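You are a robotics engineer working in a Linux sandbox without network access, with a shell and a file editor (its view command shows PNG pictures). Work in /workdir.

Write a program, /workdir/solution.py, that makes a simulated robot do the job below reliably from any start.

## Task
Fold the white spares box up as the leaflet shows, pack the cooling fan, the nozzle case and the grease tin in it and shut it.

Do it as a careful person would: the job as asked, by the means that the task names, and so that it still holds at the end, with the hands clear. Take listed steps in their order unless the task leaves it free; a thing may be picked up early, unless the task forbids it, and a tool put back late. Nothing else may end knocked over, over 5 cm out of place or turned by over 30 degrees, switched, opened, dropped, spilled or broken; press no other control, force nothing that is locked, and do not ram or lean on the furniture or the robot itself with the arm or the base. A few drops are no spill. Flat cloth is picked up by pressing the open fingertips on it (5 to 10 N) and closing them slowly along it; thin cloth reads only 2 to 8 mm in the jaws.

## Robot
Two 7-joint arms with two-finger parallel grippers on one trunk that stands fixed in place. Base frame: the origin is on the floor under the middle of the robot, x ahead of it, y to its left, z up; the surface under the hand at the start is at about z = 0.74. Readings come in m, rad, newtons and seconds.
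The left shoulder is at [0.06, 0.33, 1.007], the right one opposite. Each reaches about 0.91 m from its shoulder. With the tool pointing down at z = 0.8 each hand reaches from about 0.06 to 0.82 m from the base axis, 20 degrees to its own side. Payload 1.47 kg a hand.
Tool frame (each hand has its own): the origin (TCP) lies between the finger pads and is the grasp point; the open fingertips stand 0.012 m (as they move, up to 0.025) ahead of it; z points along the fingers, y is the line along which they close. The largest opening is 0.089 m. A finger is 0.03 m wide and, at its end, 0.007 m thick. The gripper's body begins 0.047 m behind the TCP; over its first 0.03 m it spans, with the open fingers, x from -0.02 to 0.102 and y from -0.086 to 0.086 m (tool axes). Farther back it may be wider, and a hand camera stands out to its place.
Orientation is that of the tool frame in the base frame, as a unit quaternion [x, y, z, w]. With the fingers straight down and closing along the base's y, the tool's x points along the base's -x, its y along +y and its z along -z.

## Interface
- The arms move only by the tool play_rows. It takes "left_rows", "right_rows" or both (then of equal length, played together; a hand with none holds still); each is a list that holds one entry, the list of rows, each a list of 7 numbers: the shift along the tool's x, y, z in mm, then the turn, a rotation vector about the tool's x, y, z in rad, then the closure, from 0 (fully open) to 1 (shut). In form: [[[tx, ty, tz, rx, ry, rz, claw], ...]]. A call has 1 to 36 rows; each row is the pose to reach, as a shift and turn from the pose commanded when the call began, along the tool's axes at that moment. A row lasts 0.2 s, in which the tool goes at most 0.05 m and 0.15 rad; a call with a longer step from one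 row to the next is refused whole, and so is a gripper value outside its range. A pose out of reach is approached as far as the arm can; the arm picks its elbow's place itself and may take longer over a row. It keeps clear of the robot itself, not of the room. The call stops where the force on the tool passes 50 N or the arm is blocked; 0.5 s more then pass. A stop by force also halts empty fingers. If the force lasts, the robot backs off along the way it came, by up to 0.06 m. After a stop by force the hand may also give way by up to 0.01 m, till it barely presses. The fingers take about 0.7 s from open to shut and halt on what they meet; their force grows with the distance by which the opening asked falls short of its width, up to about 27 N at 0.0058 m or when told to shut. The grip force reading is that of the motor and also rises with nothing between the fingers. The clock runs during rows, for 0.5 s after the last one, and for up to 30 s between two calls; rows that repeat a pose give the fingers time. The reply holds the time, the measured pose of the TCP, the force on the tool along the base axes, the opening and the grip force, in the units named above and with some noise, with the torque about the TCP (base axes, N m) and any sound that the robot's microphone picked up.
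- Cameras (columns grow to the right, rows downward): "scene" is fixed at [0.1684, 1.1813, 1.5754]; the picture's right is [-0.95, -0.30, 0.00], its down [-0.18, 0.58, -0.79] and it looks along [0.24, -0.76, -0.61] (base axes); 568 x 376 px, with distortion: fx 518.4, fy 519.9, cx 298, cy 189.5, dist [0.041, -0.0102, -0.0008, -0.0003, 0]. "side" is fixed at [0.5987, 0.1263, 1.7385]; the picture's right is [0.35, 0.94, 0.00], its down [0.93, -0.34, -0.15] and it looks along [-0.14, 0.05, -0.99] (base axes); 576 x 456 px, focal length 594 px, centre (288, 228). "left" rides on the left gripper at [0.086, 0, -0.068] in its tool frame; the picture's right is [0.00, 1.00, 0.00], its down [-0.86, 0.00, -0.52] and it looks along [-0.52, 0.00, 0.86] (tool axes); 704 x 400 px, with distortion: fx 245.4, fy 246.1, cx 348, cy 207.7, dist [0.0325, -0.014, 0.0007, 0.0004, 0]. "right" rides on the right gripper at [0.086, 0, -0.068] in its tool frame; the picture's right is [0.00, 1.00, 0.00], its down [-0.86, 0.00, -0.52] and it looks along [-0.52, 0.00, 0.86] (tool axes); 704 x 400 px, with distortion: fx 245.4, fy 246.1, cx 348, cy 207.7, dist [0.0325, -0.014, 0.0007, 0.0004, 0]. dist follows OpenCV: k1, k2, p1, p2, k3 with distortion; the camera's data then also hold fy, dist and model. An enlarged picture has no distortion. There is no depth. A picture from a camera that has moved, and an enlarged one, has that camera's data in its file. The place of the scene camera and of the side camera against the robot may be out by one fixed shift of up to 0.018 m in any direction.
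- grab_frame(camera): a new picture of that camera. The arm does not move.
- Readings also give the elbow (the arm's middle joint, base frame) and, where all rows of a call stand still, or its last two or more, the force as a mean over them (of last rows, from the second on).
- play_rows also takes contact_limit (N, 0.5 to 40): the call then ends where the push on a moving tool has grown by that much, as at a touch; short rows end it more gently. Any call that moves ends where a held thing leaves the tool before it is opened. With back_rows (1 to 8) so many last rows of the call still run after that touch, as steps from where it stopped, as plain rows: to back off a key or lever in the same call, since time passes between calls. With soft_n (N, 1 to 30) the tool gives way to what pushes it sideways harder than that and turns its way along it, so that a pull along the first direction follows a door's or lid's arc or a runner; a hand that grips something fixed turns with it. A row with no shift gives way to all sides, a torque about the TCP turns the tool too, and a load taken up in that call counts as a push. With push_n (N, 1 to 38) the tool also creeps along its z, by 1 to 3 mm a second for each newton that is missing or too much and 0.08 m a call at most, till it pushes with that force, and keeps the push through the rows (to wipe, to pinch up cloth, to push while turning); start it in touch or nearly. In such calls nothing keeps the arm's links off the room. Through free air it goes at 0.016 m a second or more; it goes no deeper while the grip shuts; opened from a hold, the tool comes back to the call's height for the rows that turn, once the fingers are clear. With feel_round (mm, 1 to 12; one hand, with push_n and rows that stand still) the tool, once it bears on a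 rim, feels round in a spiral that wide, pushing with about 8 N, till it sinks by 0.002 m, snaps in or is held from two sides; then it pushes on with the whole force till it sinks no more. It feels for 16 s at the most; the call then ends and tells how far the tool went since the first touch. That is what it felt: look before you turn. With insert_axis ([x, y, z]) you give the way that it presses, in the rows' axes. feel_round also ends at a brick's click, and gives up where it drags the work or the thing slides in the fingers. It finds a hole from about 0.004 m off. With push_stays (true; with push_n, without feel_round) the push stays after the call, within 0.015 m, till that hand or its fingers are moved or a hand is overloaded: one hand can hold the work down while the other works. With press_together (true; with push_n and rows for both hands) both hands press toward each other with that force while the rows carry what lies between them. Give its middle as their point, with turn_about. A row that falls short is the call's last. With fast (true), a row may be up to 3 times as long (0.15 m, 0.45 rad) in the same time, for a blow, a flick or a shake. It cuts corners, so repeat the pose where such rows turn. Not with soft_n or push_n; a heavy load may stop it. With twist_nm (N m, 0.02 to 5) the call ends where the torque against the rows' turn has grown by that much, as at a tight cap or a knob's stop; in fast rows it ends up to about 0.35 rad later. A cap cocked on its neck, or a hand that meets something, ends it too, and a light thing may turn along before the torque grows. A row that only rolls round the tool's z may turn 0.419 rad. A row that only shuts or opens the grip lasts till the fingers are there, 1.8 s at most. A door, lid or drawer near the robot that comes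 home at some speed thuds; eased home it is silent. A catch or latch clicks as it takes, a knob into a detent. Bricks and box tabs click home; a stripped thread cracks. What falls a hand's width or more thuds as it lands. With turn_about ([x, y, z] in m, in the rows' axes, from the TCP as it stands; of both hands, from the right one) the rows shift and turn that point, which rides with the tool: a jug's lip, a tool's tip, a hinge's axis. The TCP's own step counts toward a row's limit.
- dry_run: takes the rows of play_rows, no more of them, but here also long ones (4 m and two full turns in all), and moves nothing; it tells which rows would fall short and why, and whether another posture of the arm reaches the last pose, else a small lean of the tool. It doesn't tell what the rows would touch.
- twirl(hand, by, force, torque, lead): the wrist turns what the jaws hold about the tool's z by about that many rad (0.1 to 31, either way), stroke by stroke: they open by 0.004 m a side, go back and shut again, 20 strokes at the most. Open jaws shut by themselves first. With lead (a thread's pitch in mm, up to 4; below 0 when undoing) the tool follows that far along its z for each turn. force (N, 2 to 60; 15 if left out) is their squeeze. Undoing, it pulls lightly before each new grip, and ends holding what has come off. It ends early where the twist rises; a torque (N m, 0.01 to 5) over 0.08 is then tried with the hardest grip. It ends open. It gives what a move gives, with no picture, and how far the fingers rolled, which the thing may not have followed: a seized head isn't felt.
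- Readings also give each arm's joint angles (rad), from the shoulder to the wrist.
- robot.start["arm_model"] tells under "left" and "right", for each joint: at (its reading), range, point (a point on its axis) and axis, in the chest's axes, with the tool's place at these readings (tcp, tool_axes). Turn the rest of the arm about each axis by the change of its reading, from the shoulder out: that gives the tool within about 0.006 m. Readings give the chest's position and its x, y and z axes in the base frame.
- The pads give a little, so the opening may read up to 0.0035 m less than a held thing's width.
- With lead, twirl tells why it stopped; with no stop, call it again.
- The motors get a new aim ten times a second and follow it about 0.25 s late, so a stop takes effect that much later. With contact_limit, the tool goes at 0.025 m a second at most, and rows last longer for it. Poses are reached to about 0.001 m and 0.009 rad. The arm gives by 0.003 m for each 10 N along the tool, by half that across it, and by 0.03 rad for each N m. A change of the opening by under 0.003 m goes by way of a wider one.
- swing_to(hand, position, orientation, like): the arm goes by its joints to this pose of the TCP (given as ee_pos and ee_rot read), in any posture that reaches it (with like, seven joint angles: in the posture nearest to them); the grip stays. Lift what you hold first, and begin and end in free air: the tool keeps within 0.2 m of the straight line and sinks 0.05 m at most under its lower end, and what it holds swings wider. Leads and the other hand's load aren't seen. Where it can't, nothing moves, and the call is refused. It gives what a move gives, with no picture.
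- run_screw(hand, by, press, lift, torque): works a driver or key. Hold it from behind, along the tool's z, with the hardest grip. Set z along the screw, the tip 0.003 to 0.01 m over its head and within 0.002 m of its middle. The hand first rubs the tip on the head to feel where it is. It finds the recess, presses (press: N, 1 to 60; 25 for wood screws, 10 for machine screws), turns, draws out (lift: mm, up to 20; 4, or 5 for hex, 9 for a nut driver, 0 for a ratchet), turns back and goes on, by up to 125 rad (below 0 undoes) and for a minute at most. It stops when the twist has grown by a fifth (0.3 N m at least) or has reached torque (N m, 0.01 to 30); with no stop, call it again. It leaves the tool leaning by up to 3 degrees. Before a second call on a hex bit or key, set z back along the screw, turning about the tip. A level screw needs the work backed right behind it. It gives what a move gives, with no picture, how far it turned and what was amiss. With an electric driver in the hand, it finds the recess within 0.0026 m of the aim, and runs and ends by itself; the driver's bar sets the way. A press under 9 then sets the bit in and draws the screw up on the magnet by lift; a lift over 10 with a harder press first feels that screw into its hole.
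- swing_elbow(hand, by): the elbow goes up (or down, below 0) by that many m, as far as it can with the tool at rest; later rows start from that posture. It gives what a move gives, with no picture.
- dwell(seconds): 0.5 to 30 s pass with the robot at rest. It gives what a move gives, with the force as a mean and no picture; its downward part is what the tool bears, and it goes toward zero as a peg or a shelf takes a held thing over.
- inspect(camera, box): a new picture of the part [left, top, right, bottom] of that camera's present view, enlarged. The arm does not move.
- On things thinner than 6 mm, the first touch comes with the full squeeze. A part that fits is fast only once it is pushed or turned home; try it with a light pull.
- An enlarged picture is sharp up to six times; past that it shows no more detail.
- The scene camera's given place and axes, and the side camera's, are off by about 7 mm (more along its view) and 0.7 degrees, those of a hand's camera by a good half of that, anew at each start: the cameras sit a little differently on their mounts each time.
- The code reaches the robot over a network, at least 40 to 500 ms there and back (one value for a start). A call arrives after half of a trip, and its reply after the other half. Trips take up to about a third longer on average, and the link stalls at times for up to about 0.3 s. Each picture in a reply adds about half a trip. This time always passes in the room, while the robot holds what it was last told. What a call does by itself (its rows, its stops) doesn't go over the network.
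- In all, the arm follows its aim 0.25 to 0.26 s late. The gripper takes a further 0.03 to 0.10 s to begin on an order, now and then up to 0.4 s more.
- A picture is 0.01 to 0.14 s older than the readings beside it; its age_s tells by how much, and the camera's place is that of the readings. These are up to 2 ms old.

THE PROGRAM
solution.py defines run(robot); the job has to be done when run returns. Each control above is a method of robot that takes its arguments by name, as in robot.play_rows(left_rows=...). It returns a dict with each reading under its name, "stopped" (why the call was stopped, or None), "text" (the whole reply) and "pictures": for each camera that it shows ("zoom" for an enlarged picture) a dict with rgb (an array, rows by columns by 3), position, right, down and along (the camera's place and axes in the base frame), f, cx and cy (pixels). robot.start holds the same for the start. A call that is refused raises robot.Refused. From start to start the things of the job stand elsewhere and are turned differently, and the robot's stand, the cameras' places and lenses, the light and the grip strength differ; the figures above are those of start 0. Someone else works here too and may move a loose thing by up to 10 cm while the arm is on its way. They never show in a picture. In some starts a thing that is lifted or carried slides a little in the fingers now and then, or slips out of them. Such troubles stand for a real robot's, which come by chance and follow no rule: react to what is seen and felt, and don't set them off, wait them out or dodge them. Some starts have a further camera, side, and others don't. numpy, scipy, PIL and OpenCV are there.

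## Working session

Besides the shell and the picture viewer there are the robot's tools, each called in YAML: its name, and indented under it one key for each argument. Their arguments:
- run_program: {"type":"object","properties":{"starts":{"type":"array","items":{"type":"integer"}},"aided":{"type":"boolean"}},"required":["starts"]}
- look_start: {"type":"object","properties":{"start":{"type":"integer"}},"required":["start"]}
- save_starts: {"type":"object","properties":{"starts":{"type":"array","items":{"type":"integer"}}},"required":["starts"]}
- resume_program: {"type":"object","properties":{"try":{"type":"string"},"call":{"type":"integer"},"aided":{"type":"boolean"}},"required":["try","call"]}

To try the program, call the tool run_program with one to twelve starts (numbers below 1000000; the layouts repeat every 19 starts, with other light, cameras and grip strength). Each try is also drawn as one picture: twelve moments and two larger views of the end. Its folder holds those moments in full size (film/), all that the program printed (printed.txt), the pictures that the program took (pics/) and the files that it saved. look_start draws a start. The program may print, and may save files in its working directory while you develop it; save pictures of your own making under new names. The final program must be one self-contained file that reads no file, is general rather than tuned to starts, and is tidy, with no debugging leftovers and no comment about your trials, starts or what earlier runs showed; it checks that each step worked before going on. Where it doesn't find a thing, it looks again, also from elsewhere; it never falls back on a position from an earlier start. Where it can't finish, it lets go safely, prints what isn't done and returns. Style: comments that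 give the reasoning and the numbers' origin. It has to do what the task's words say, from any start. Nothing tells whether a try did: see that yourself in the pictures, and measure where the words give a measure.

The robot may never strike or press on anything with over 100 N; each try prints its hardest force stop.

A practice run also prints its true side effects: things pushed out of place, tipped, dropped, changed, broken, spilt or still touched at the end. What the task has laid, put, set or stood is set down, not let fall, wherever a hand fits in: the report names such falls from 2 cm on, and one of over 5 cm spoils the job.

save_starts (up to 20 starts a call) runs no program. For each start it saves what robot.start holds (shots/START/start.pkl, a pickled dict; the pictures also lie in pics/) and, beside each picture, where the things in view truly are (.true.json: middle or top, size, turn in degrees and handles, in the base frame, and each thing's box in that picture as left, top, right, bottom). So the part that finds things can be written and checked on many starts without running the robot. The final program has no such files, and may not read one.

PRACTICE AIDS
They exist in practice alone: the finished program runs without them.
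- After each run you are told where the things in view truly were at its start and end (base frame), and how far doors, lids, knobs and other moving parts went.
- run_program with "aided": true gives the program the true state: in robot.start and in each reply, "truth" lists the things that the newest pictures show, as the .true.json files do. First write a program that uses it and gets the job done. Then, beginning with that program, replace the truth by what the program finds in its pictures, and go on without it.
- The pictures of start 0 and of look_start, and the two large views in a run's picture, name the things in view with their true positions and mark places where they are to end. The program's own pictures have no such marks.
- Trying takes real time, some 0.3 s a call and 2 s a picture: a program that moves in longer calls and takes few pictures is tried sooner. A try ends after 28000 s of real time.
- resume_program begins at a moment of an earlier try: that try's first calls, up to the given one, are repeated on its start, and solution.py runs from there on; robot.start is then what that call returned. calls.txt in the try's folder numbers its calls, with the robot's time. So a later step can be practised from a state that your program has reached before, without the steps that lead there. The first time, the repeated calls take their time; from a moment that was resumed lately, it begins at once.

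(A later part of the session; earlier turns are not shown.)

View /workdir/v/side0.png

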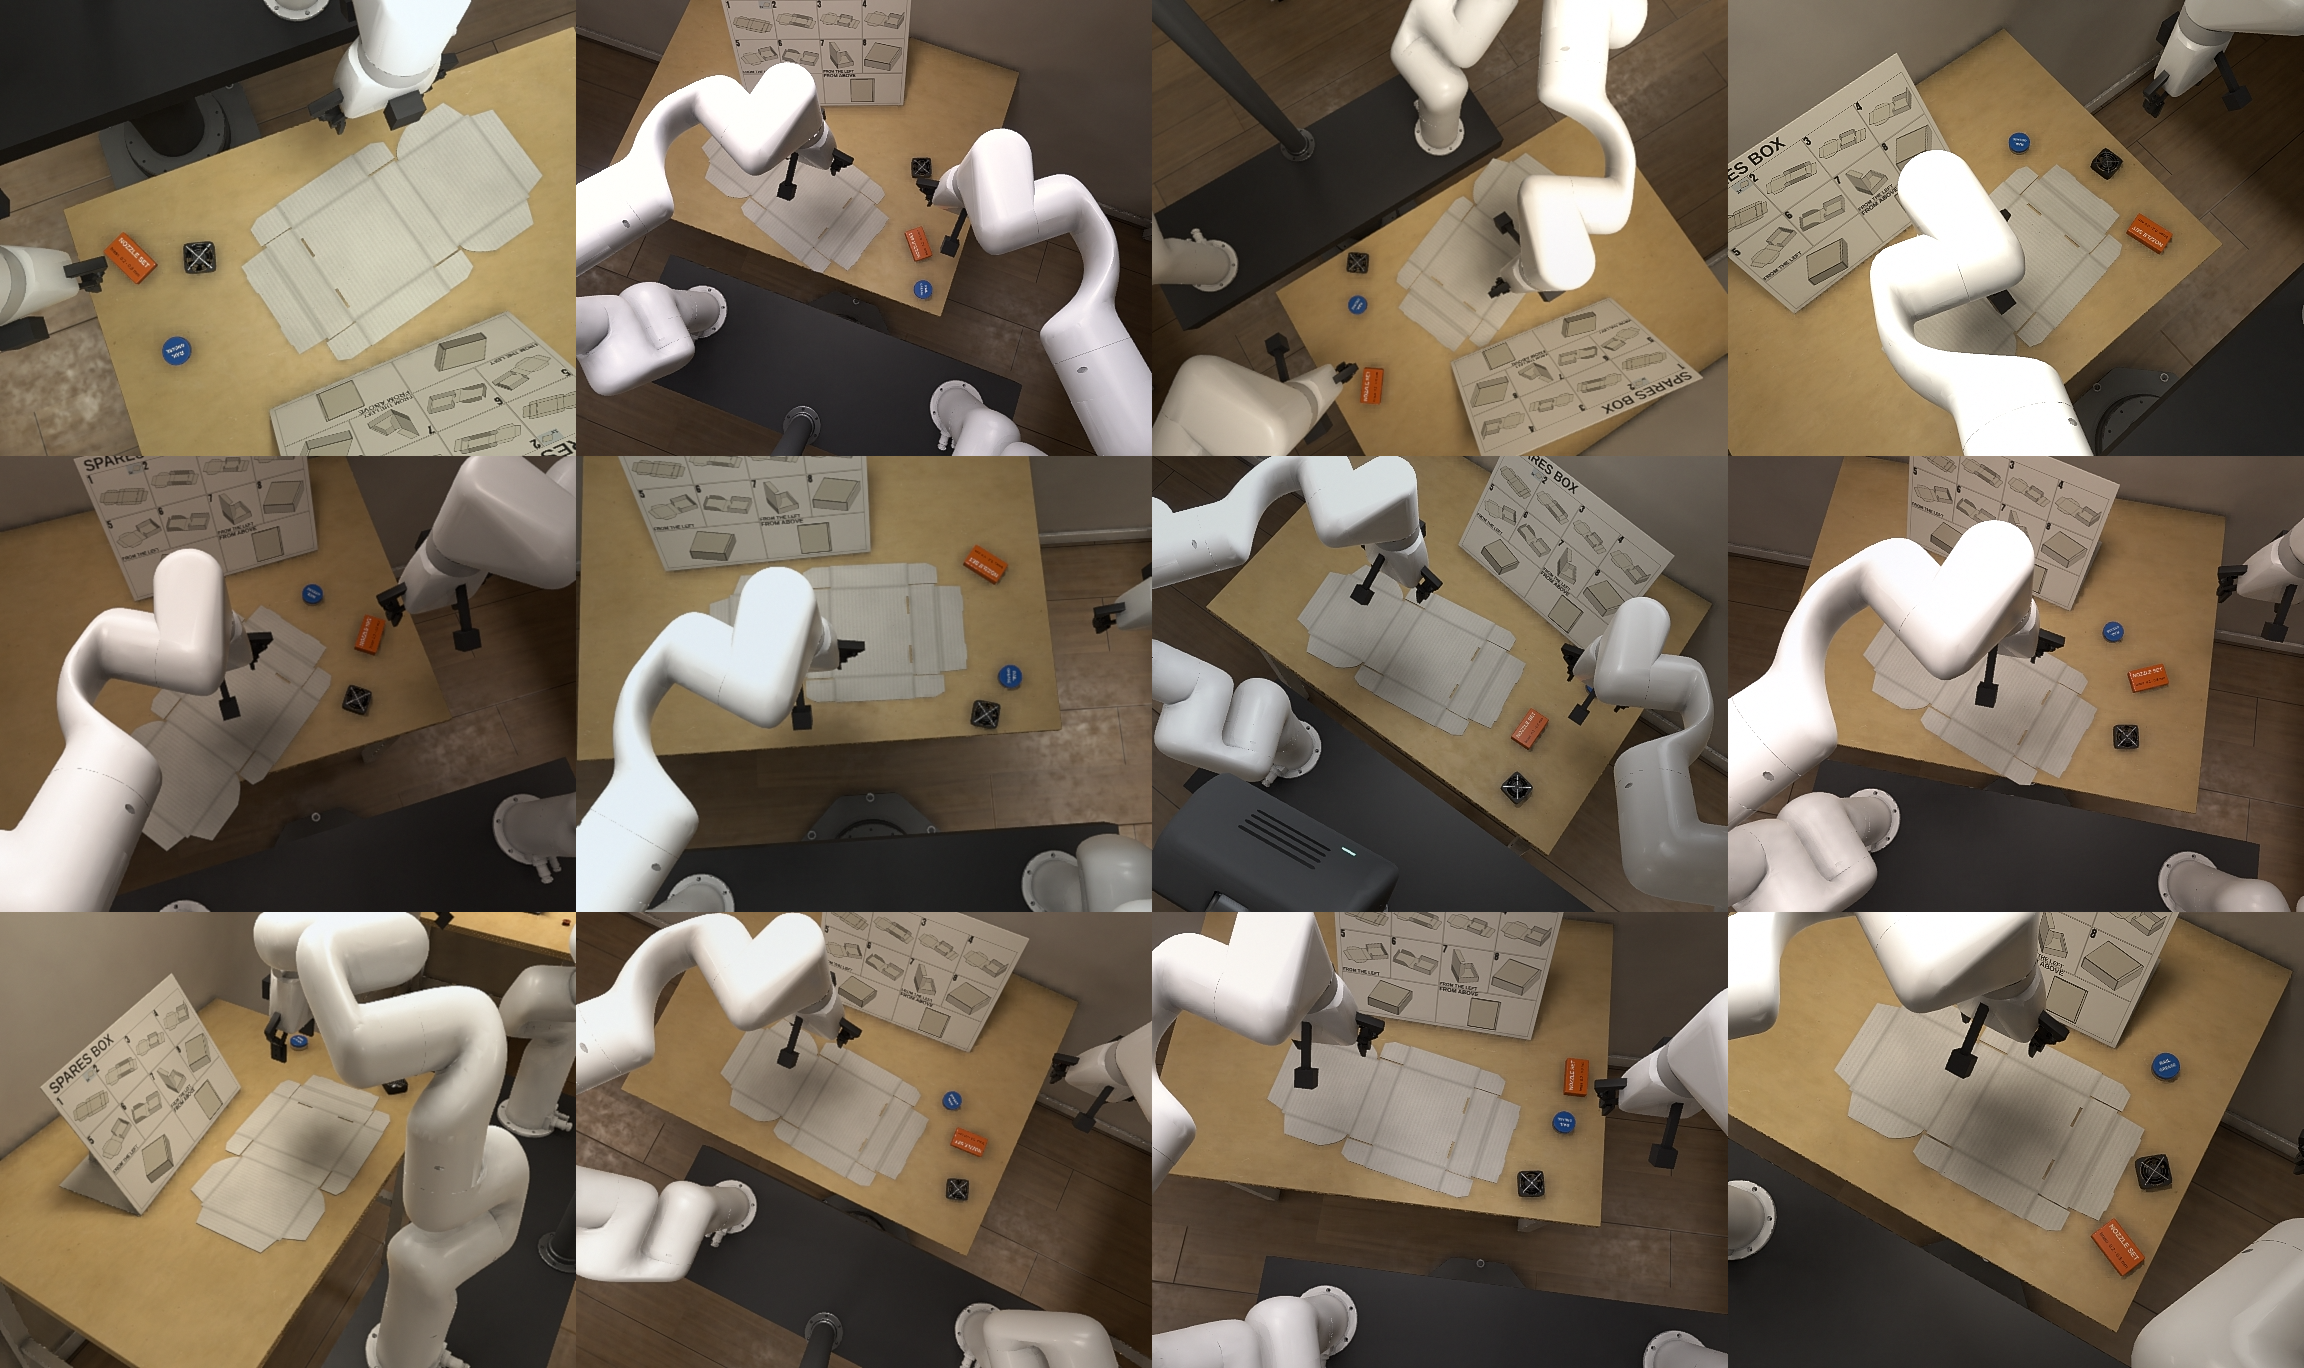

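View /workdir/v/s0.png

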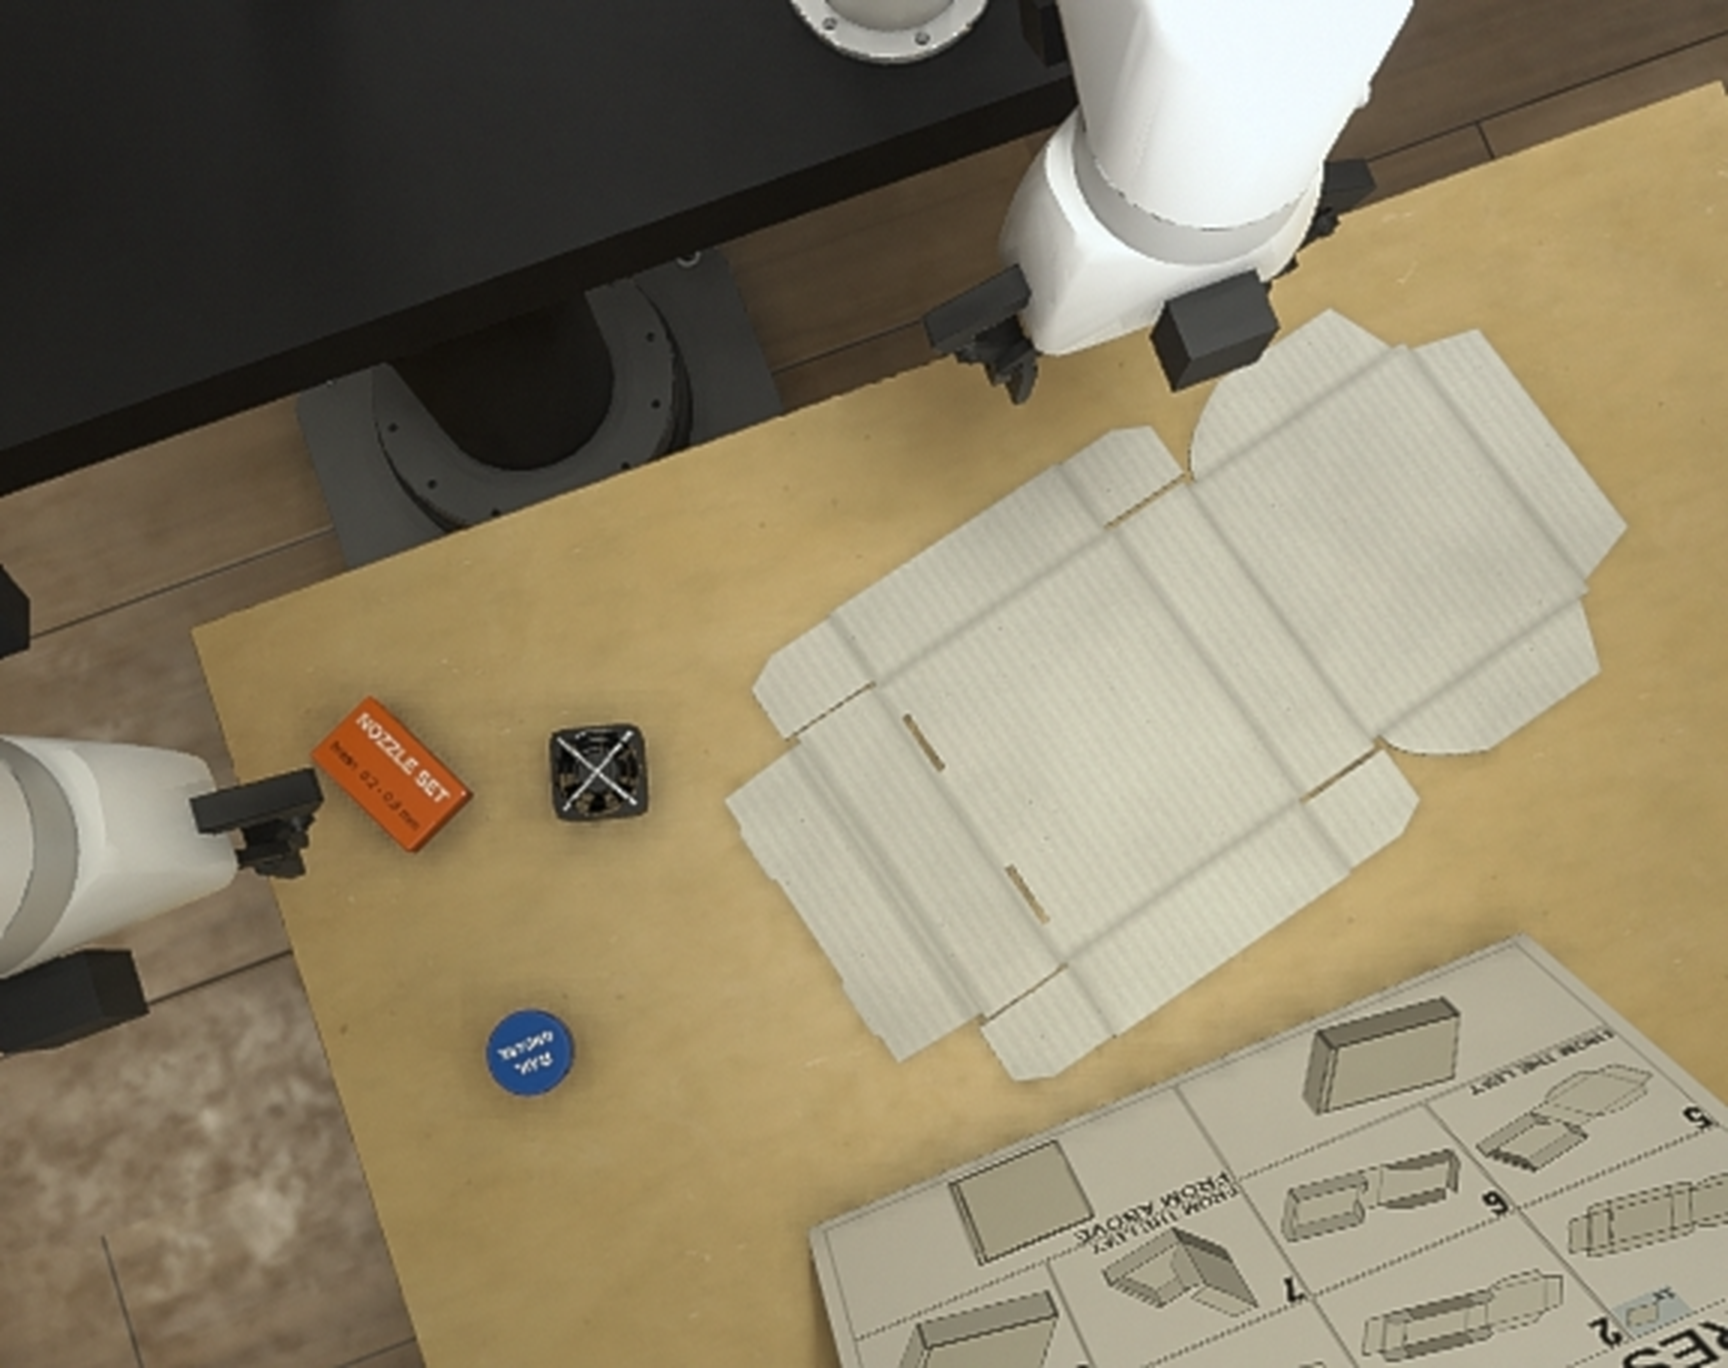

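```bash
cd /workdir; cat > truth_dump.py <<'E'
import json,glob,pickle,numpy as np
np.set_printoptions(precision=4,suppress=True,linewidth=200)
for s in range(19):
    T={}
    for f in glob.glob(f'shots/{s}/pics/*.true.json'):
        for t in json.load(open(f))['things']: T[t['name']]=t
    d=pickle.load(open(f'shots/{s}/start.pkl','rb'))
    b=T['white spares box']
    print(s,b['centre'],b['size'],b['yaw'],T.get('white spares box inside',{}).get('size'),'|',*[(n[:3],T[n]['centre'][:2],T[n]['size'],T[n]['yaw']) for n in('cooling fan','nozzle case','grease tin') if n in T], d['chest position'],list(d['pictures']))
    if s in(0,1,8):
        a=np.radians(b['yaw']);R=np.array([[np.cos(a),np.sin(a),0],[-np.sin(a),np.cos(a),0],[0,0,1]])
        for n,t in T.items():
            if 'pivot' in t: print('   ',n[16:].ljust(20),'c',R@(np.array(t['centre'])-b['centre']),'p',R@(np.array(t['pivot'])-b['centre']),'ax',(R@t['axis']).round(1),[R@(np.array(h)-b['centre']) for h in t.get('handles',[])],t['shut_open'])
    print('   ',[n for n in T if 'white' not in n])
E
python3 truth_dump.py
```

```text
0 [0.535, 0.269, 0.741] [0.183, 0.163, 0.003] 14.0 [0.156, 0.126] | ('coo', [0.458, 0.011], [0.05, 0.05, 0.02], 165.0) ('noz', [0.419, -0.096], [0.078, 0.046, 0.02], 26.0) ('gre', [0.587, -0.072], [0.045, 0.045, 0.02], -88.0) [0.0, 0.0002, 1.0073] ['scene', 'right', 'left', 'side']
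     left back ear       c [-0.1155  0.1071  0.    ] p [-0.1162  0.0795  0.    ] ax [ 1. -0.  0.] [array([-0.1053,  0.1273,  0.    ])] [90.0, 0.0]
     left side           c [-0.1162  0.0011  0.    ] p [-0.0914  0.0012  0.    ] ax [0. 1. 0.] [] [90.0, 0.0]
     back wall           c [0.0007 0.106  0.    ] p [-0.0001  0.0825  0.    ] ax [ 1. -0.  0.] [] [90.0, 0.0]
     left lid wing       c [-0.1049  0.2117  0.    ] p [-0.0862  0.208   0.    ] ax [0. 1. 0.] [array([-0.1187,  0.2223,  0.    ])] [90.0, 0.0]
     left front ear      c [-0.1173 -0.1068  0.    ] p [-0.1171 -0.077   0.    ] ax [-1.  0.  0.] [array([-0.1074, -0.1289,  0.    ])] [90.0, 0.0]
     lid                 c [0.0013 0.2079 0.    ] p [0.0006 0.1307 0.    ] ax [ 1. -0.  0.] [] [90.0, 0.0]
     front wall          c [-0.0007 -0.106   0.    ] p [-0.0007 -0.0812  0.    ] ax [-1.  0.  0.] [] [90.0, 0.0]
     wall top            c [-0.0014 -0.1336  0.    ] p [-0.0016 -0.1305  0.    ] ax [-1.  0.  0.] [] [90.0, 0.0]
     right back ear      c [0.1159 0.1051 0.    ] p [0.1173 0.0779 0.    ] ax [ 1. -0.  0.] [array([0.112 , 0.1267, 0.    ])] [90.0, 0.0]
     right side          c [ 0.1164 -0.0002  0.    ] p [ 0.0917 -0.0002  0.    ] ax [-0. -1.  0.] [] [90.0, 0.0]
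     inner wall          c [-0.0011 -0.1615  0.    ] p [-0.0011 -0.1368  0.    ] ax [-1.  0.  0.] [array([-0.0021, -0.1778,  0.    ])] [90.0, 0.0]
    ['cooling fan', 'nozzle case', 'grease tin']
1 [0.416, 0.174, 0.741] [0.183, 0.163, 0.003] -18.0 [0.156, 0.126] | ('coo', [0.593, -0.062], [0.05, 0.05, 0.02], -159.0) ('noz', [0.4, -0.119], [0.078, 0.046, 0.02], 39.0) ('gre', [0.296, -0.165], [0.045, 0.045, 0.02], -157.0) [0.0, 0.0, 1.0069] ['scene', 'right', 'left', 'side']
     right side          c [ 0.116  -0.0012  0.    ] p [ 0.0917 -0.0007  0.    ] ax [-0. -1.  0.] [] [90.0, 0.0]
     front wall          c [-0.0011 -0.1066  0.    ] p [-0.0006 -0.0822  0.    ] ax [-1.  0.  0.] [] [90.0, 0.0]
     wall top            c [-0.0004 -0.1347  0.    ] p [-0.0007 -0.1306  0.    ] ax [-1.  0.  0.] [] [90.0, 0.0]
     right front ear     c [ 0.1152 -0.1087  0.    ] p [ 0.1161 -0.079   0.    ] ax [-1.  0.  0.] [array([ 0.111 , -0.1311,  0.    ])] [90.0, 0.0]
     back wall           c [0.0002 0.1063 0.    ] p [-0.     0.081  0.   ] ax [ 1. -0.  0.] [] [90.0, 0.0]
     inner wall          c [-0.0009 -0.1622  0.    ] p [-0.0004 -0.1379  0.    ] ax [-1.  0.  0.] [array([-0.001, -0.178,  0.   ])] [90.0, 0.0]
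     left side           c [-0.1167 -0.0001  0.    ] p [-0.0914 -0.0003  0.    ] ax [0. 1. 0.] [] [90.0, 0.0]
     right back ear      c [0.1162 0.1051 0.    ] p [0.117  0.0769 0.    ] ax [ 1. -0.  0.] [array([0.1126, 0.126 , 0.    ])] [90.0, 0.0]
     left front ear      c [-0.1166 -0.1073  0.    ] p [-0.1176 -0.0782  0.    ] ax [-1.  0.  0.] [array([-0.1069, -0.1304,  0.    ])] [90.0, 0.0]
     left back ear       c [-0.1156  0.1065  0.    ] p [-0.117   0.0787  0.    ] ax [ 1. -0.  0.] [array([-0.1053,  0.1267,  0.    ])] [90.0, 0.0]
     lid                 c [0.0009 0.2074 0.    ] p [0.0007 0.1306 0.    ] ax [ 1. -0.  0.] [] [90.0, 0.0]
    ['cooling fan', 'nozzle case', 'grease tin']
2 [0.405, 0.212, 0.741] [0.183, 0.163, 0.003] 21.0 [0.156, 0.126] | ('coo', [0.244, -0.019], [0.05, 0.05, 0.02], -126.0) ('noz', [0.512, -0.135], [0.078, 0.046, 0.02], 144.0) ('gre', [0.332, -0.07], [0.045, 0.045, 0.02], -63.0) [0.0001, -0.0001, 1.0071] ['scene', 'right', 'left', 'side']
    ['cooling fan', 'nozzle case', 'grease tin', 'leaflet']
3 [0.534, 0.033, 0.741] [0.183, 0.163, 0.003] 8.0 [0.156, 0.126] | ('coo', [0.575, -0.216], [0.05, 0.05, 0.02], 9.0) ('noz', [0.407, -0.176], [0.078, 0.046, 0.02], 15.0) ('gre', [0.728, -0.105], [0.045, 0.045, 0.02], 44.0) [0.0, 0.0001, 1.007] ['scene', 'right', 'left', 'side']
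    ['cooling fan', 'nozzle case', 'grease tin']
4 [0.469, 0.116, 0.741] [0.183, 0.163, 0.003] 38.0 [0.156, 0.126] | ('coo', [0.387, -0.103], [0.05, 0.05, 0.02], -36.0) ('noz', [0.515, -0.176], [0.078, 0.046, 0.02], -35.0) ('gre', [0.638, -0.088], [0.045, 0.045, 0.02], 43.0) [-0.0, -0.0001, 1.007] ['scene', 'right', 'left', 'side']
    ['cooling fan', 'nozzle case', 'grease tin']
5 [0.569, -0.021, 0.741] [0.183, 0.163, 0.003] -1.0 [0.156, 0.126] | ('coo', [0.386, -0.23], [0.05, 0.05, 0.02], 165.0) ('noz', [0.691, -0.26], [0.078, 0.046, 0.02], 52.0) ('gre', [0.457, -0.285], [0.045, 0.045, 0.02], 176.0) [-0.0, -0.0001, 1.007] ['scene', 'right', 'left', 'side']
    ['cooling fan', 'nozzle case', 'grease tin']
6 [0.409, 0.208, 0.741] [0.183, 0.163, 0.003] 7.0 [0.156, 0.126] | ('coo', [0.272, -0.102], [0.05, 0.05, 0.02], 169.0) ('noz', [0.393, -0.054], [0.078, 0.046, 0.02], 1.0) ('gre', [0.56, -0.118], [0.045, 0.045, 0.02], 163.0) [0.0001, 0.0, 1.007] ['scene', 'right', 'left', 'side']
    ['cooling fan', 'nozzle case', 'grease tin']
7 [0.358, 0.106, 0.741] [0.183, 0.163, 0.003] -19.0 [0.156, 0.126] | ('coo', [0.328, -0.163], [0.05, 0.05, 0.02], -169.0) ('noz', [0.463, -0.193], [0.078, 0.046, 0.02], -66.0) ('gre', [0.553, -0.102], [0.045, 0.045, 0.02], 126.0) [-0.0001, 0.0002, 1.0068] ['scene', 'right', 'left', 'side']
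    ['cooling fan', 'nozzle case', 'grease tin']
8 [0.446, -0.035, 0.741] [0.183, 0.163, 0.003] 3.0 [0.156, 0.126] | ('coo', [0.356, -0.276], [0.05, 0.05, 0.02], -43.0) ('noz', [0.448, -0.292], [0.078, 0.046, 0.02], 125.0) ('gre', [0.632, -0.3], [0.045, 0.045, 0.02], 163.0) [0.0001, -0.0, 1.0071] ['scene', 'right', 'left', 'side']
     back wall           c [0.0006 0.1061 0.    ] p [0.0003 0.0821 0.    ] ax [ 1. -0.  0.] [] [90.0, 0.0]
     right side          c [ 0.1161 -0.0011  0.    ] p [ 0.0911 -0.0008  0.    ] ax [-0. -1.  0.] [] [90.0, 0.0]
     right back ear      c [0.1167 0.105  0.    ] p [0.1172 0.078  0.    ] ax [ 1. -0.  0.] [array([0.1128, 0.1263, 0.    ])] [90.0, 0.0]
     left side           c [-0.1161  0.0011  0.    ] p [-0.0911  0.0008  0.    ] ax [0. 1. 0.] [] [90.0, 0.0]
     left back ear       c [-0.1145  0.1071  0.    ] p [-0.116   0.0792  0.    ] ax [ 1. -0.  0.] [array([-0.1055,  0.1277,  0.    ])] [90.0, 0.0]
     front wall          c [-0.0006 -0.1061  0.    ] p [-0.0002 -0.0811  0.    ] ax [-1.  0.  0.] [] [90.0, 0.0]
     lid                 c [0.0018 0.2072 0.    ] p [0.0009 0.1311 0.    ] ax [ 1. -0.  0.] [] [90.0, 0.0]
     wall top            c [-0.001  -0.1341  0.    ] p [-0.0008 -0.1301  0.    ] ax [-1.  0.  0.] [] [90.0, 0.0]
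     right front ear     c [ 0.1155 -0.1082  0.    ] p [ 0.116  -0.0792  0.    ] ax [-1.  0.  0.] [array([ 0.1113, -0.131 ,  0.    ])] [90.0, 0.0]
     right lid wing      c [0.1071 0.2097 0.    ] p [0.0889 0.2066 0.    ] ax [-0. -1.  0.] [array([0.1217, 0.2209, 0.    ])] [90.0, 0.0]
     left front ear      c [-0.1167 -0.106   0.    ] p [-0.1172 -0.077   0.    ] ax [-1.  0.  0.] [array([-0.1069, -0.1296,  0.    ])] [90.0, 0.0]
    ['cooling fan', 'nozzle case', 'grease tin']
9 [0.387, 0.178, 0.741] [0.183, 0.163, 0.003] -4.0 [0.156, 0.126] | ('coo', [0.332, -0.143], [0.05, 0.05, 0.02], -160.0) ('noz', [0.448, -0.122], [0.078, 0.046, 0.02], 93.0) ('gre', [0.523, -0.042], [0.045, 0.045, 0.02], 57.0) [0.0001, -0.0001, 1.0071] ['scene', 'right', 'left', 'side']
    ['cooling fan', 'nozzle case', 'grease tin', 'leaflet']
10 [0.481, 0.195, 0.741] [0.183, 0.163, 0.003] -12.0 [0.156, 0.126] | ('coo', [0.365, -0.034], [0.05, 0.05, 0.02], 98.0) ('noz', [0.603, -0.111], [0.078, 0.046, 0.02], 0.0) ('gre', [0.499, -0.091], [0.045, 0.045, 0.02], 90.0) [0.0, -0.0, 1.0071] ['scene', 'right', 'left', 'side']
    ['cooling fan', 'nozzle case', 'grease tin']
11 [0.421, 0.008, 0.741] [0.183, 0.163, 0.003] 1.0 [0.156, 0.126] | ('coo', [0.449, -0.218], [0.05, 0.05, 0.02], 128.0) ('noz', [0.314, -0.221], [0.078, 0.046, 0.02], -115.0) ('gre', [0.62, -0.158], [0.045, 0.045, 0.02], -40.0) [0.0001, 0.0002, 1.007] ['scene', 'right', 'left', 'side']
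    ['cooling fan', 'nozzle case', 'grease tin', 'leaflet']
12 [0.482, 0.215, 0.741] [0.183, 0.163, 0.003] 0.0 [0.156, 0.126] | ('coo', [0.286, -0.171], [0.05, 0.05, 0.02], 4.0) ('noz', [0.312, -0.089], [0.078, 0.046, 0.02], 168.0) ('gre', [0.527, -0.128], [0.045, 0.045, 0.02], 173.0) [0.0001, -0.0001, 1.007] ['scene', 'right', 'left', 'side']
    ['cooling fan', 'nozzle case', 'grease tin']
13 [0.37, 0.273, 0.741] [0.183, 0.163, 0.003] -36.0 [0.156, 0.126] | ('coo', [0.278, -0.05], [0.05, 0.05, 0.02], -24.0) ('noz', [0.529, -0.1], [0.078, 0.046, 0.02], 139.0) ('gre', [0.415, -0.005], [0.045, 0.045, 0.02], 0.0) [0.0003, 0.0001, 1.0071] ['scene', 'right', 'left', 'side']
    ['cooling fan', 'nozzle case', 'grease tin', 'leaflet']
14 [0.462, 0.122, 0.741] [0.183, 0.163, 0.003] -5.0 [0.156, 0.126] | ('coo', [0.276, -0.07], [0.05, 0.05, 0.02], -130.0) ('noz', [0.501, -0.156], [0.078, 0.046, 0.02], 60.0) ('gre', [0.358, -0.155], [0.045, 0.045, 0.02], 0.0) [0.0001, -0.0, 1.0069] ['scene', 'right', 'left', 'side']
    ['cooling fan', 'nozzle case', 'grease tin', 'leaflet']
15 [0.355, 0.133, 0.741] [0.183, 0.163, 0.003] -4.0 [0.156, 0.126] | ('coo', [0.305, -0.161], [0.05, 0.05, 0.02], 17.0) ('noz', [0.504, -0.104], [0.078, 0.046, 0.02], -141.0) ('gre', [0.587, 0.031], [0.045, 0.045, 0.02], -161.0) [-0.0001, 0.0002, 1.0071] ['scene', 'right', 'left', 'side']
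    ['cooling fan', 'nozzle case', 'grease tin', 'leaflet']
16 [0.371, 0.209, 0.741] [0.183, 0.163, 0.003] 17.0 [0.156, 0.126] | ('coo', [0.299, -0.161], [0.05, 0.05, 0.02], -93.0) ('noz', [0.431, -0.111], [0.078, 0.046, 0.02], -46.0) ('gre', [0.25, -0.042], [0.045, 0.045, 0.02], 33.0) [0.0, -0.0, 1.0069] ['scene', 'right', 'left', 'side']
    ['cooling fan', 'nozzle case', 'grease tin', 'leaflet']
17 [0.4, 0.061, 0.741] [0.183, 0.163, 0.003] 17.0 [0.156, 0.126] | ('coo', [0.433, -0.253], [0.05, 0.05, 0.02], 4.0) ('noz', [0.544, -0.162], [0.078, 0.046, 0.02], -123.0) ('gre', [0.309, -0.129], [0.045, 0.045, 0.02], 110.0) [0.0001, 0.0002, 1.007] ['scene', 'right', 'left', 'side']
    ['cooling fan', 'nozzle case', 'grease tin']
18 [0.49, 0.075, 0.741] [0.183, 0.163, 0.003] 5.0 [0.156, 0.126] | ('coo', [0.449, -0.176], [0.05, 0.05, 0.02], -64.0) ('noz', [0.738, -0.045], [0.078, 0.046, 0.02], -94.0) ('gre', [0.668, -0.093], [0.045, 0.045, 0.02], -166.0) [0.0001, -0.0, 1.0071] ['scene', 'right', 'left', 'side']
    ['cooling fan', 'nozzle case', 'grease tin', 'leaflet']
```

```bash
cd /workdir; cat > solution.py <<'E'
import numpy as np
from PIL import Image
def run(robot):
    r=robot.play_rows(left_rows=[[[0,20*i,10*-i,0,0,0,0] for i in range(1,13)]])
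    print(r['text'])
    print(r.keys())
    r=robot.grab_frame(camera='side')
    r=robot.inspect(camera='side',box=[300,290,550,456])
    r=robot.inspect(camera='side',box=[300,330,430,456])
    r=robot.inspect(camera='side',box=[400,290,550,420])
    print(r['text'])
    r=robot.inspect(camera='side',box=[230,150,470,370])
E
```

```text
(no output)
```

run_program:
  starts: [2]
  aided: true

```text
start 2: the program ran to its end; ended at 5 s after 6 calls; force stops 0; side effects: none; picture: runs/002_start2/film.png
truly, at the start (base frame, m): white spares box middle [0.405, 0.212, 0.741], turned 21.0 degrees; cooling fan middle [0.244, -0.019, 0.75], turned -126.0 degrees; white spares box inside top [0.404, 0.213, 0.743], turned 21.0 degrees; nozzle case middle [0.512, -0.135, 0.75], turned 144.0 degrees; grease tin middle [0.332, -0.07, 0.75], turned -63.0 degrees; white spares box right side middle [0.513, 0.253, 0.741], turned to 0.0 degrees (shut 90.0, open 0.0); white spares box right back ear middle [0.476, 0.351, 0.741], turned to 0.0 degrees (shut 90.0, open 0.0); white spares box back wall middle [0.367, 0.311, 0.741], turned to -0.0 degrees (shut 90.0, open 0.0); leaflet middle [0.695, 0.239, 0.873], turned -100.0 degrees; white spares box right front ear middle [0.551, 0.152, 0.741], turned to -0.0 degrees (shut 90.0, open 0.0); white spares box front wall middle [0.442, 0.112, 0.741], turned to -0.0 degrees (shut 90.0, open 0.0); white spares box right lid wing middle [0.429, 0.446, 0.741], turned to 0.0 degrees (shut 90.0, open 0.0); white spares box wall top middle [0.452, 0.086, 0.741], turned to -0.0 degrees (shut 90.0, open 0.0); white spares box lid middle [0.331, 0.406, 0.741], turned to 0.0 degrees (shut 90.0, open 0.0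); white spares box left side middle [0.296, 0.171, 0.741], turned to 0.0 degrees (shut 90.0, open 0.0); white spares box left back ear middle [0.259, 0.27, 0.741], turned to 0.0 degrees (shut 90.0, open 0.0)
truly, at the end (base frame, m): white spares box middle [0.405, 0.212, 0.741], turned 21.0 degrees; cooling fan middle [0.244, -0.019, 0.75], turned -126.0 degrees; white spares box inside top [0.404, 0.213, 0.743], turned 21.0 degrees; nozzle case middle [0.512, -0.135, 0.75], turned 144.0 degrees; grease tin middle [0.332, -0.07, 0.75], turned -63.0 degrees; white spares box inner wall middle [0.461, 0.06, 0.741], turned to 0.0 degrees (shut 90.0, open 0.0); white spares box wall top middle [0.452, 0.086, 0.741], turned to -0.0 degrees (shut 90.0, open 0.0); white spares box left front ear middle [0.334, 0.07, 0.741], turned to -0.0 degrees (shut 90.0, open 0.0); white spares box right lid wing middle [0.429, 0.446, 0.741], turned to 0.0 degrees (shut 90.0, open 0.0); white spares box front wall middle [0.442, 0.112, 0.741], turned to -0.0 degrees (shut 90.0, open 0.0); white spares box right back ear middle [0.476, 0.351, 0.741], turned to 0.0 degrees (shut 90.0, open 0.0); white spares box lid flap middle [0.297, 0.496, 0.741], turned to 0.0 degrees (shut 90.0, open 0.0); white spares box lid middle [0.331, 0.406, 0.741], turned to 0.0 degrees (shut 90.0, open 0.0); white spares box right front ear middle [0.551, 0.152, 0.741], turned to -0.0 degrees (shut 90.0, open 0.0); white spares box back wall middle [0.367, 0.311, 0.741], turned to -0.0 degrees (shut 90.0, open 0.0)
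truly, parts that move: white spares box right side turns from 90 (shut) to 0 (open) degrees: 0 at the start, 0 to 0 on the way, 0 at the end; white spares box right back ear turns from 90 (shut) to 0 (open) degrees: 0 at the start, 0 to 0 on the way, 0 at the end; white spares box back wall turns from 90 (shut) to 0 (open) degrees: -0 at the start, -0 to -0 on the way, -0 at the end; white spares box right front ear turns from 90 (shut) to 0 (open) degrees: -0 at the start, -0 to -0 on the way, -0 at the end; white spares box front wall turns from 90 (shut) to 0 (open) degrees: -0 at the start, -0 to -0 on the way, -0 at the end; white spares box right lid wing turns from 90 (shut) to 0 (open) degrees: 0 at the start, 0 to 0 on the way, 0 at the end; white spares box wall top turns from 90 (shut) to 0 (open) degrees: -0 at the start, -0 to -0 on the way, -0 at the end; white spares box lid turns from 90 (shut) to 0 (open) degrees: 0 at the start, 0 to 0 on the way, 0 at the end
clock: 3.1
left_ee_pos: [0.4597, 0.5092, 1.1178]
left_ee_rot: [-0.001, 1.0, -0.001, 0.001]
left_ft_force: [0.2, -0.5, 0.4]
left_moment: [0.01, -0.01, 0.02]
left_grip_width: 0.0888
left_grip_force: 0.1
left_joint angles: [1.342, -0.806, -1.112, 1.686, -0.726, 1.808, -2.957]
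left_elbow: [0.0628, 0.5291, 1.2287]
right_ee_pos: [0.4407, -0.1414, 1.039]
right_ee_rot: [0.0, 1.0, 0.0, 0.0]
right_ft_force: [-0.1, -0.6, 0.1]
right_moment: [0.03, 0.01, -0.03]
right_grip_width: 0.089
right_grip_force: 0.0
right_joint angles: [1.456, -0.304, -0.874, 2.025, -0.239, 1.323, -2.478]
right_elbow: [0.0964, -0.3903, 1.2943]
left joints allow a turn about the tool's z of: [0.349, -6.283]
chest position: [0.0001, -0.0002, 1.0071]
chest axes: [[1.0, 0.0, 0.0], [0.0, 1.0, 0.0001], [0.0, -0.0001, 1.0]]
dict_keys(['stopped', 'text', 'clock', 'left_ee_pos', 'left_ee_rot', 'left_ft_force', 'left_moment', 'left_grip_width', 'left_grip_force', 'left_joint angles', 'left_elbow', 'right_ee_pos', 'right_ee_rot', 'right_ft_force', 'right_moment', 'right_grip_width', 'right_grip_force', 'right_joint angles', 'right_elbow', "left joints allow a turn about the tool's z of", 'chest position', 'chest axes', 'truth', 'pictures'])
3.51 times; it has an f, cx and cy of its own
```

```bash
cd /workdir; ls -R runs/002_start2; cat runs/002_start2/calls.txt | cut -c1-200
```

```text
runs/002_start2:
calls.txt
film
film.png
pics
printed.txt
solution.py

runs/002_start2/film:
00_0s.png
01_0s.png
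02_0s.png
03_0s.png
04_0s.png
05_0s.png
06_5s.png
07_5s.png
08_5s.png
09_5s.png
10_5s.png
11_5s.png

runs/002_start2/pics:
000_left.json
000_left.png
000_right.json
000_right.png
000_scene.json
000_scene.png
000_side.json
000_side.png
002_side.json
002_side.png
003_zoom.json
003_zoom.png
004_zoom.json
004_zoom.png
005_zoom.json
005_zoom.png
006_zoom.json
006_zoom.png
1 3.1 s play_rows
2 3.3 s grab_frame
3 3.6 s inspect
4 3.8 s inspect
5 4.0 s inspect
6 4.4 s inspect
```

View /workdir/runs/002_start2/pics/003_zoom.png

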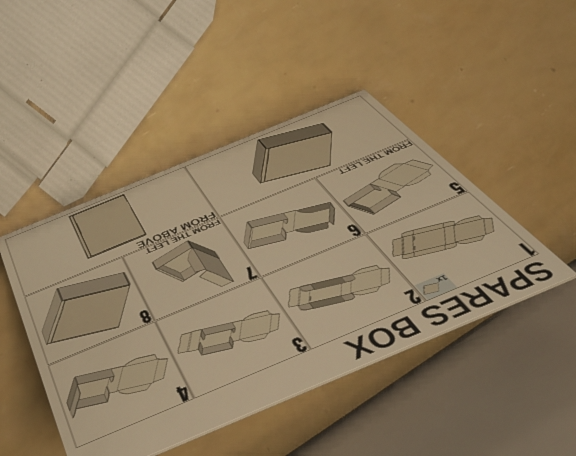

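View /workdir/runs/002_start2/film.png

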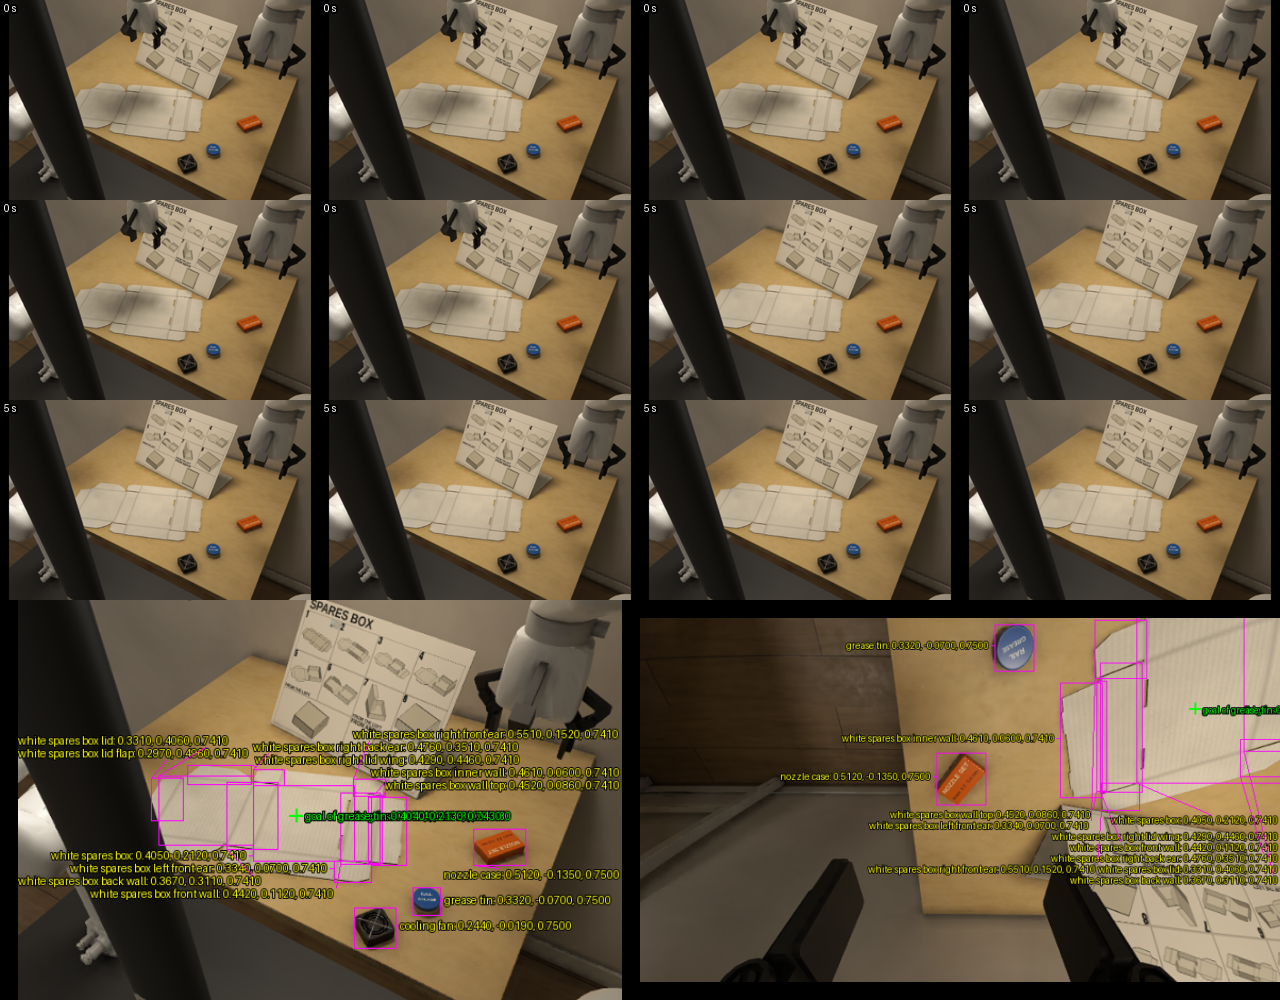

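```bash
cd /workdir; cat > lib0.py <<'E'
import numpy as np, cv2
from scipy.spatial.transform import Rotation as Rot, Slerp
np.set_printoptions(precision=4,suppress=True,linewidth=200)
DOWN=np.array([[-1.,0,0],[0,1,0],[0,0,-1]])
def Rz(a): return Rot.from_euler('z',a,degrees=True).as_matrix()
def Ry(a): return Rot.from_euler('y',a,degrees=True).as_matrix()
def Rx(a): return Rot.from_euler('x',a,degrees=True).as_matrix()
class Bot:
    def __init__(s,robot):
        s.r=robot; s.last=robot.start
        s.cmd={h:(np.array(s.last[h+'_ee_pos']),Rot.from_quat(s.last[h+'_ee_rot']).as_matrix()) for h in('left','right')}
        s.claw={'left':0,'right':0}
    def go(s,h,p,R,claw=None,step=0.04,**kw):
        p0,R0=s.cmd[h]; p=np.array(p,float)
        if claw is not None: s.claw[h]=claw
        rv=Rot.from_matrix(R0.T@R).as_rotvec()
        n=int(max(1,np.ceil(np.linalg.norm(p-p0)/step),np.ceil(np.linalg.norm(rv)/0.14)))
        rows=[[*(R0.T@(p-p0)*1000*i/n),*(rv*i/n),s.claw[h]] for i in range(1,n+1)]
        s.last=s.r.play_rows(**{h+'_rows':[[[float(x) for x in r] for r in rows]]},**kw)
        s.cmd[h]=(p,R)
        print(h,p,np.array(s.last[h+'_ee_pos']),s.last['stopped'])
        return s.last
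E
cat lib0.py > solution.py; cat >> solution.py <<'E'
def run(robot):
    b=Bot(robot)
    b.go('left',[0.50,0.25,1.08],Rz(-10)@Ry(-25)@DOWN)
    robot.grab_frame(camera='left')
    for box in ([200,60,500,230],[200,40,360,130],[340,40,500,130],[200,110,360,200],[340,110,500,200]):
        robot.inspect(camera='left',box=box)
E
```

```text
(no output)
```

run_program:
  starts: [2]

```text
start 2: the program ran to its end; ended at 3 s after 7 calls; force stops 0; side effects: none; picture: runs/003_start2/film.png
truly, at the start (base frame, m): white spares box middle [0.405, 0.212, 0.741], turned 21.0 degrees; cooling fan middle [0.244, -0.019, 0.75], turned -126.0 degrees; white spares box inside top [0.404, 0.213, 0.743], turned 21.0 degrees; nozzle case middle [0.512, -0.135, 0.75], turned 144.0 degrees; grease tin middle [0.332, -0.07, 0.75], turned -63.0 degrees; white spares box right side middle [0.513, 0.253, 0.741], turned to 0.0 degrees (shut 90.0, open 0.0); white spares box right back ear middle [0.476, 0.351, 0.741], turned to 0.0 degrees (shut 90.0, open 0.0); white spares box back wall middle [0.367, 0.311, 0.741], turned to -0.0 degrees (shut 90.0, open 0.0); leaflet middle [0.695, 0.239, 0.873], turned -100.0 degrees; white spares box right front ear middle [0.551, 0.152, 0.741], turned to -0.0 degrees (shut 90.0, open 0.0); white spares box front wall middle [0.442, 0.112, 0.741], turned to -0.0 degrees (shut 90.0, open 0.0); white spares box right lid wing middle [0.429, 0.446, 0.741], turned to 0.0 degrees (shut 90.0, open 0.0); white spares box wall top middle [0.452, 0.086, 0.741], turned to -0.0 degrees (shut 90.0, open 0.0); white spares box lid middle [0.331, 0.406, 0.741], turned to 0.0 degrees (shut 90.0, open 0.0); white spares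 box left side middle [0.296, 0.171, 0.741], turned to 0.0 degrees (shut 90.0, open 0.0); white spares box left back ear middle [0.259, 0.27, 0.741], turned to 0.0 degrees (shut 90.0, open 0.0)
truly, at the end (base frame, m): white spares box middle [0.405, 0.212, 0.741], turned 21.0 degrees; cooling fan middle [0.244, -0.019, 0.75], turned -126.0 degrees; white spares box inside top [0.404, 0.213, 0.743], turned 21.0 degrees; nozzle case middle [0.512, -0.135, 0.75], turned 144.0 degrees; grease tin middle [0.332, -0.07, 0.75], turned -63.0 degrees; leaflet middle [0.695, 0.239, 0.873], turned -100.0 degrees; white spares box right side middle [0.513, 0.253, 0.741], turned to 0.0 degrees (shut 90.0, open 0.0); white spares box right back ear middle [0.476, 0.351, 0.741], turned to 0.0 degrees (shut 90.0, open 0.0); white spares box right front ear middle [0.551, 0.152, 0.741], turned to -0.0 degrees (shut 90.0, open 0.0); white spares box inner wall middle [0.461, 0.06, 0.741], turned to 0.0 degrees (shut 90.0, open 0.0); white spares box back wall middle [0.367, 0.311, 0.741], turned to -0.0 degrees (shut 90.0, open 0.0); white spares box front wall middle [0.442, 0.112, 0.741], turned to -0.0 degrees (shut 90.0, open 0.0); white spares box wall top middle [0.452, 0.086, 0.741], turned to -0.0 degrees (shut 90.0, open 0.0); white spares box left front ear middle [0.334, 0.07, 0.741], turned to -0.0 degrees (shut 90.0, open 0.0); white spares box right lid wing middle [0.429, 0.446, 0.741], turned to 0.0 degrees (shut 90.0, open 0.0); white spares box left side middle [0.296, 0.171, 0.741], turned to 0.0 degrees (shut 90.0, open 0.0)
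truly, parts that move: white spares box right side turns from 90 (shut) to 0 (open) degrees: 0 at the start, 0 to 0 on the way, 0 at the end; white spares box right back ear turns from 90 (shut) to 0 (open) degrees: 0 at the start, 0 to 0 on the way, 0 at the end; white spares box back wall turns from 90 (shut) to 0 (open) degrees: -0 at the start, -0 to -0 on the way, -0 at the end; white spares box right front ear turns from 90 (shut) to 0 (open) degrees: -0 at the start, -0 to -0 on the way, -0 at the end; white spares box front wall turns from 90 (shut) to 0 (open) degrees: -0 at the start, -0 to -0 on the way, -0 at the end; white spares box right lid wing turns from 90 (shut) to 0 (open) degrees: 0 at the start, 0 to 0 on the way, 0 at the end; white spares box wall top turns from 90 (shut) to 0 (open) degrees: -0 at the start, -0 to -0 on the way, -0 at the end; white spares box lid turns from 90 (shut) to 0 (open) degrees: 0 at the start, 0 to 0 on the way, 0 at the end
left [0.5  0.25 1.08] [0.4999 0.2483 1.0816] None
```

```bash
cd /workdir; cat > mont.py <<'E'
import sys
from PIL import Image, ImageDraw
# usage: mont.py out cols scale files...
out,cols,sc=sys.argv[1],int(sys.argv[2]),float(sys.argv[3]); fs=sys.argv[4:]
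ims=[Image.open(f).convert('RGB') for f in fs]
w=int(max(i.width for i in ims)*sc);h=int(max(i.height for i in ims)*sc)
W=Image.new('RGB',(w*cols,h*((len(ims)+cols-1)//cols)))
for k,(im,f) in enumerate(zip(ims,fs)):
    im=im.resize((int(im.width*sc),int(im.height*sc)),Image.LANCZOS); ImageDraw.Draw(im).text((3,3),f.split('/')[-1][:-4],fill=(255,0,0))
    W.paste(im,((k%cols)*w,(k//cols)*h))
W.save(out)
E
python3 mont.py v/a.png 2 1 runs/003_start2/pics/00[2-7]*.png
```

```text
(no output)
```

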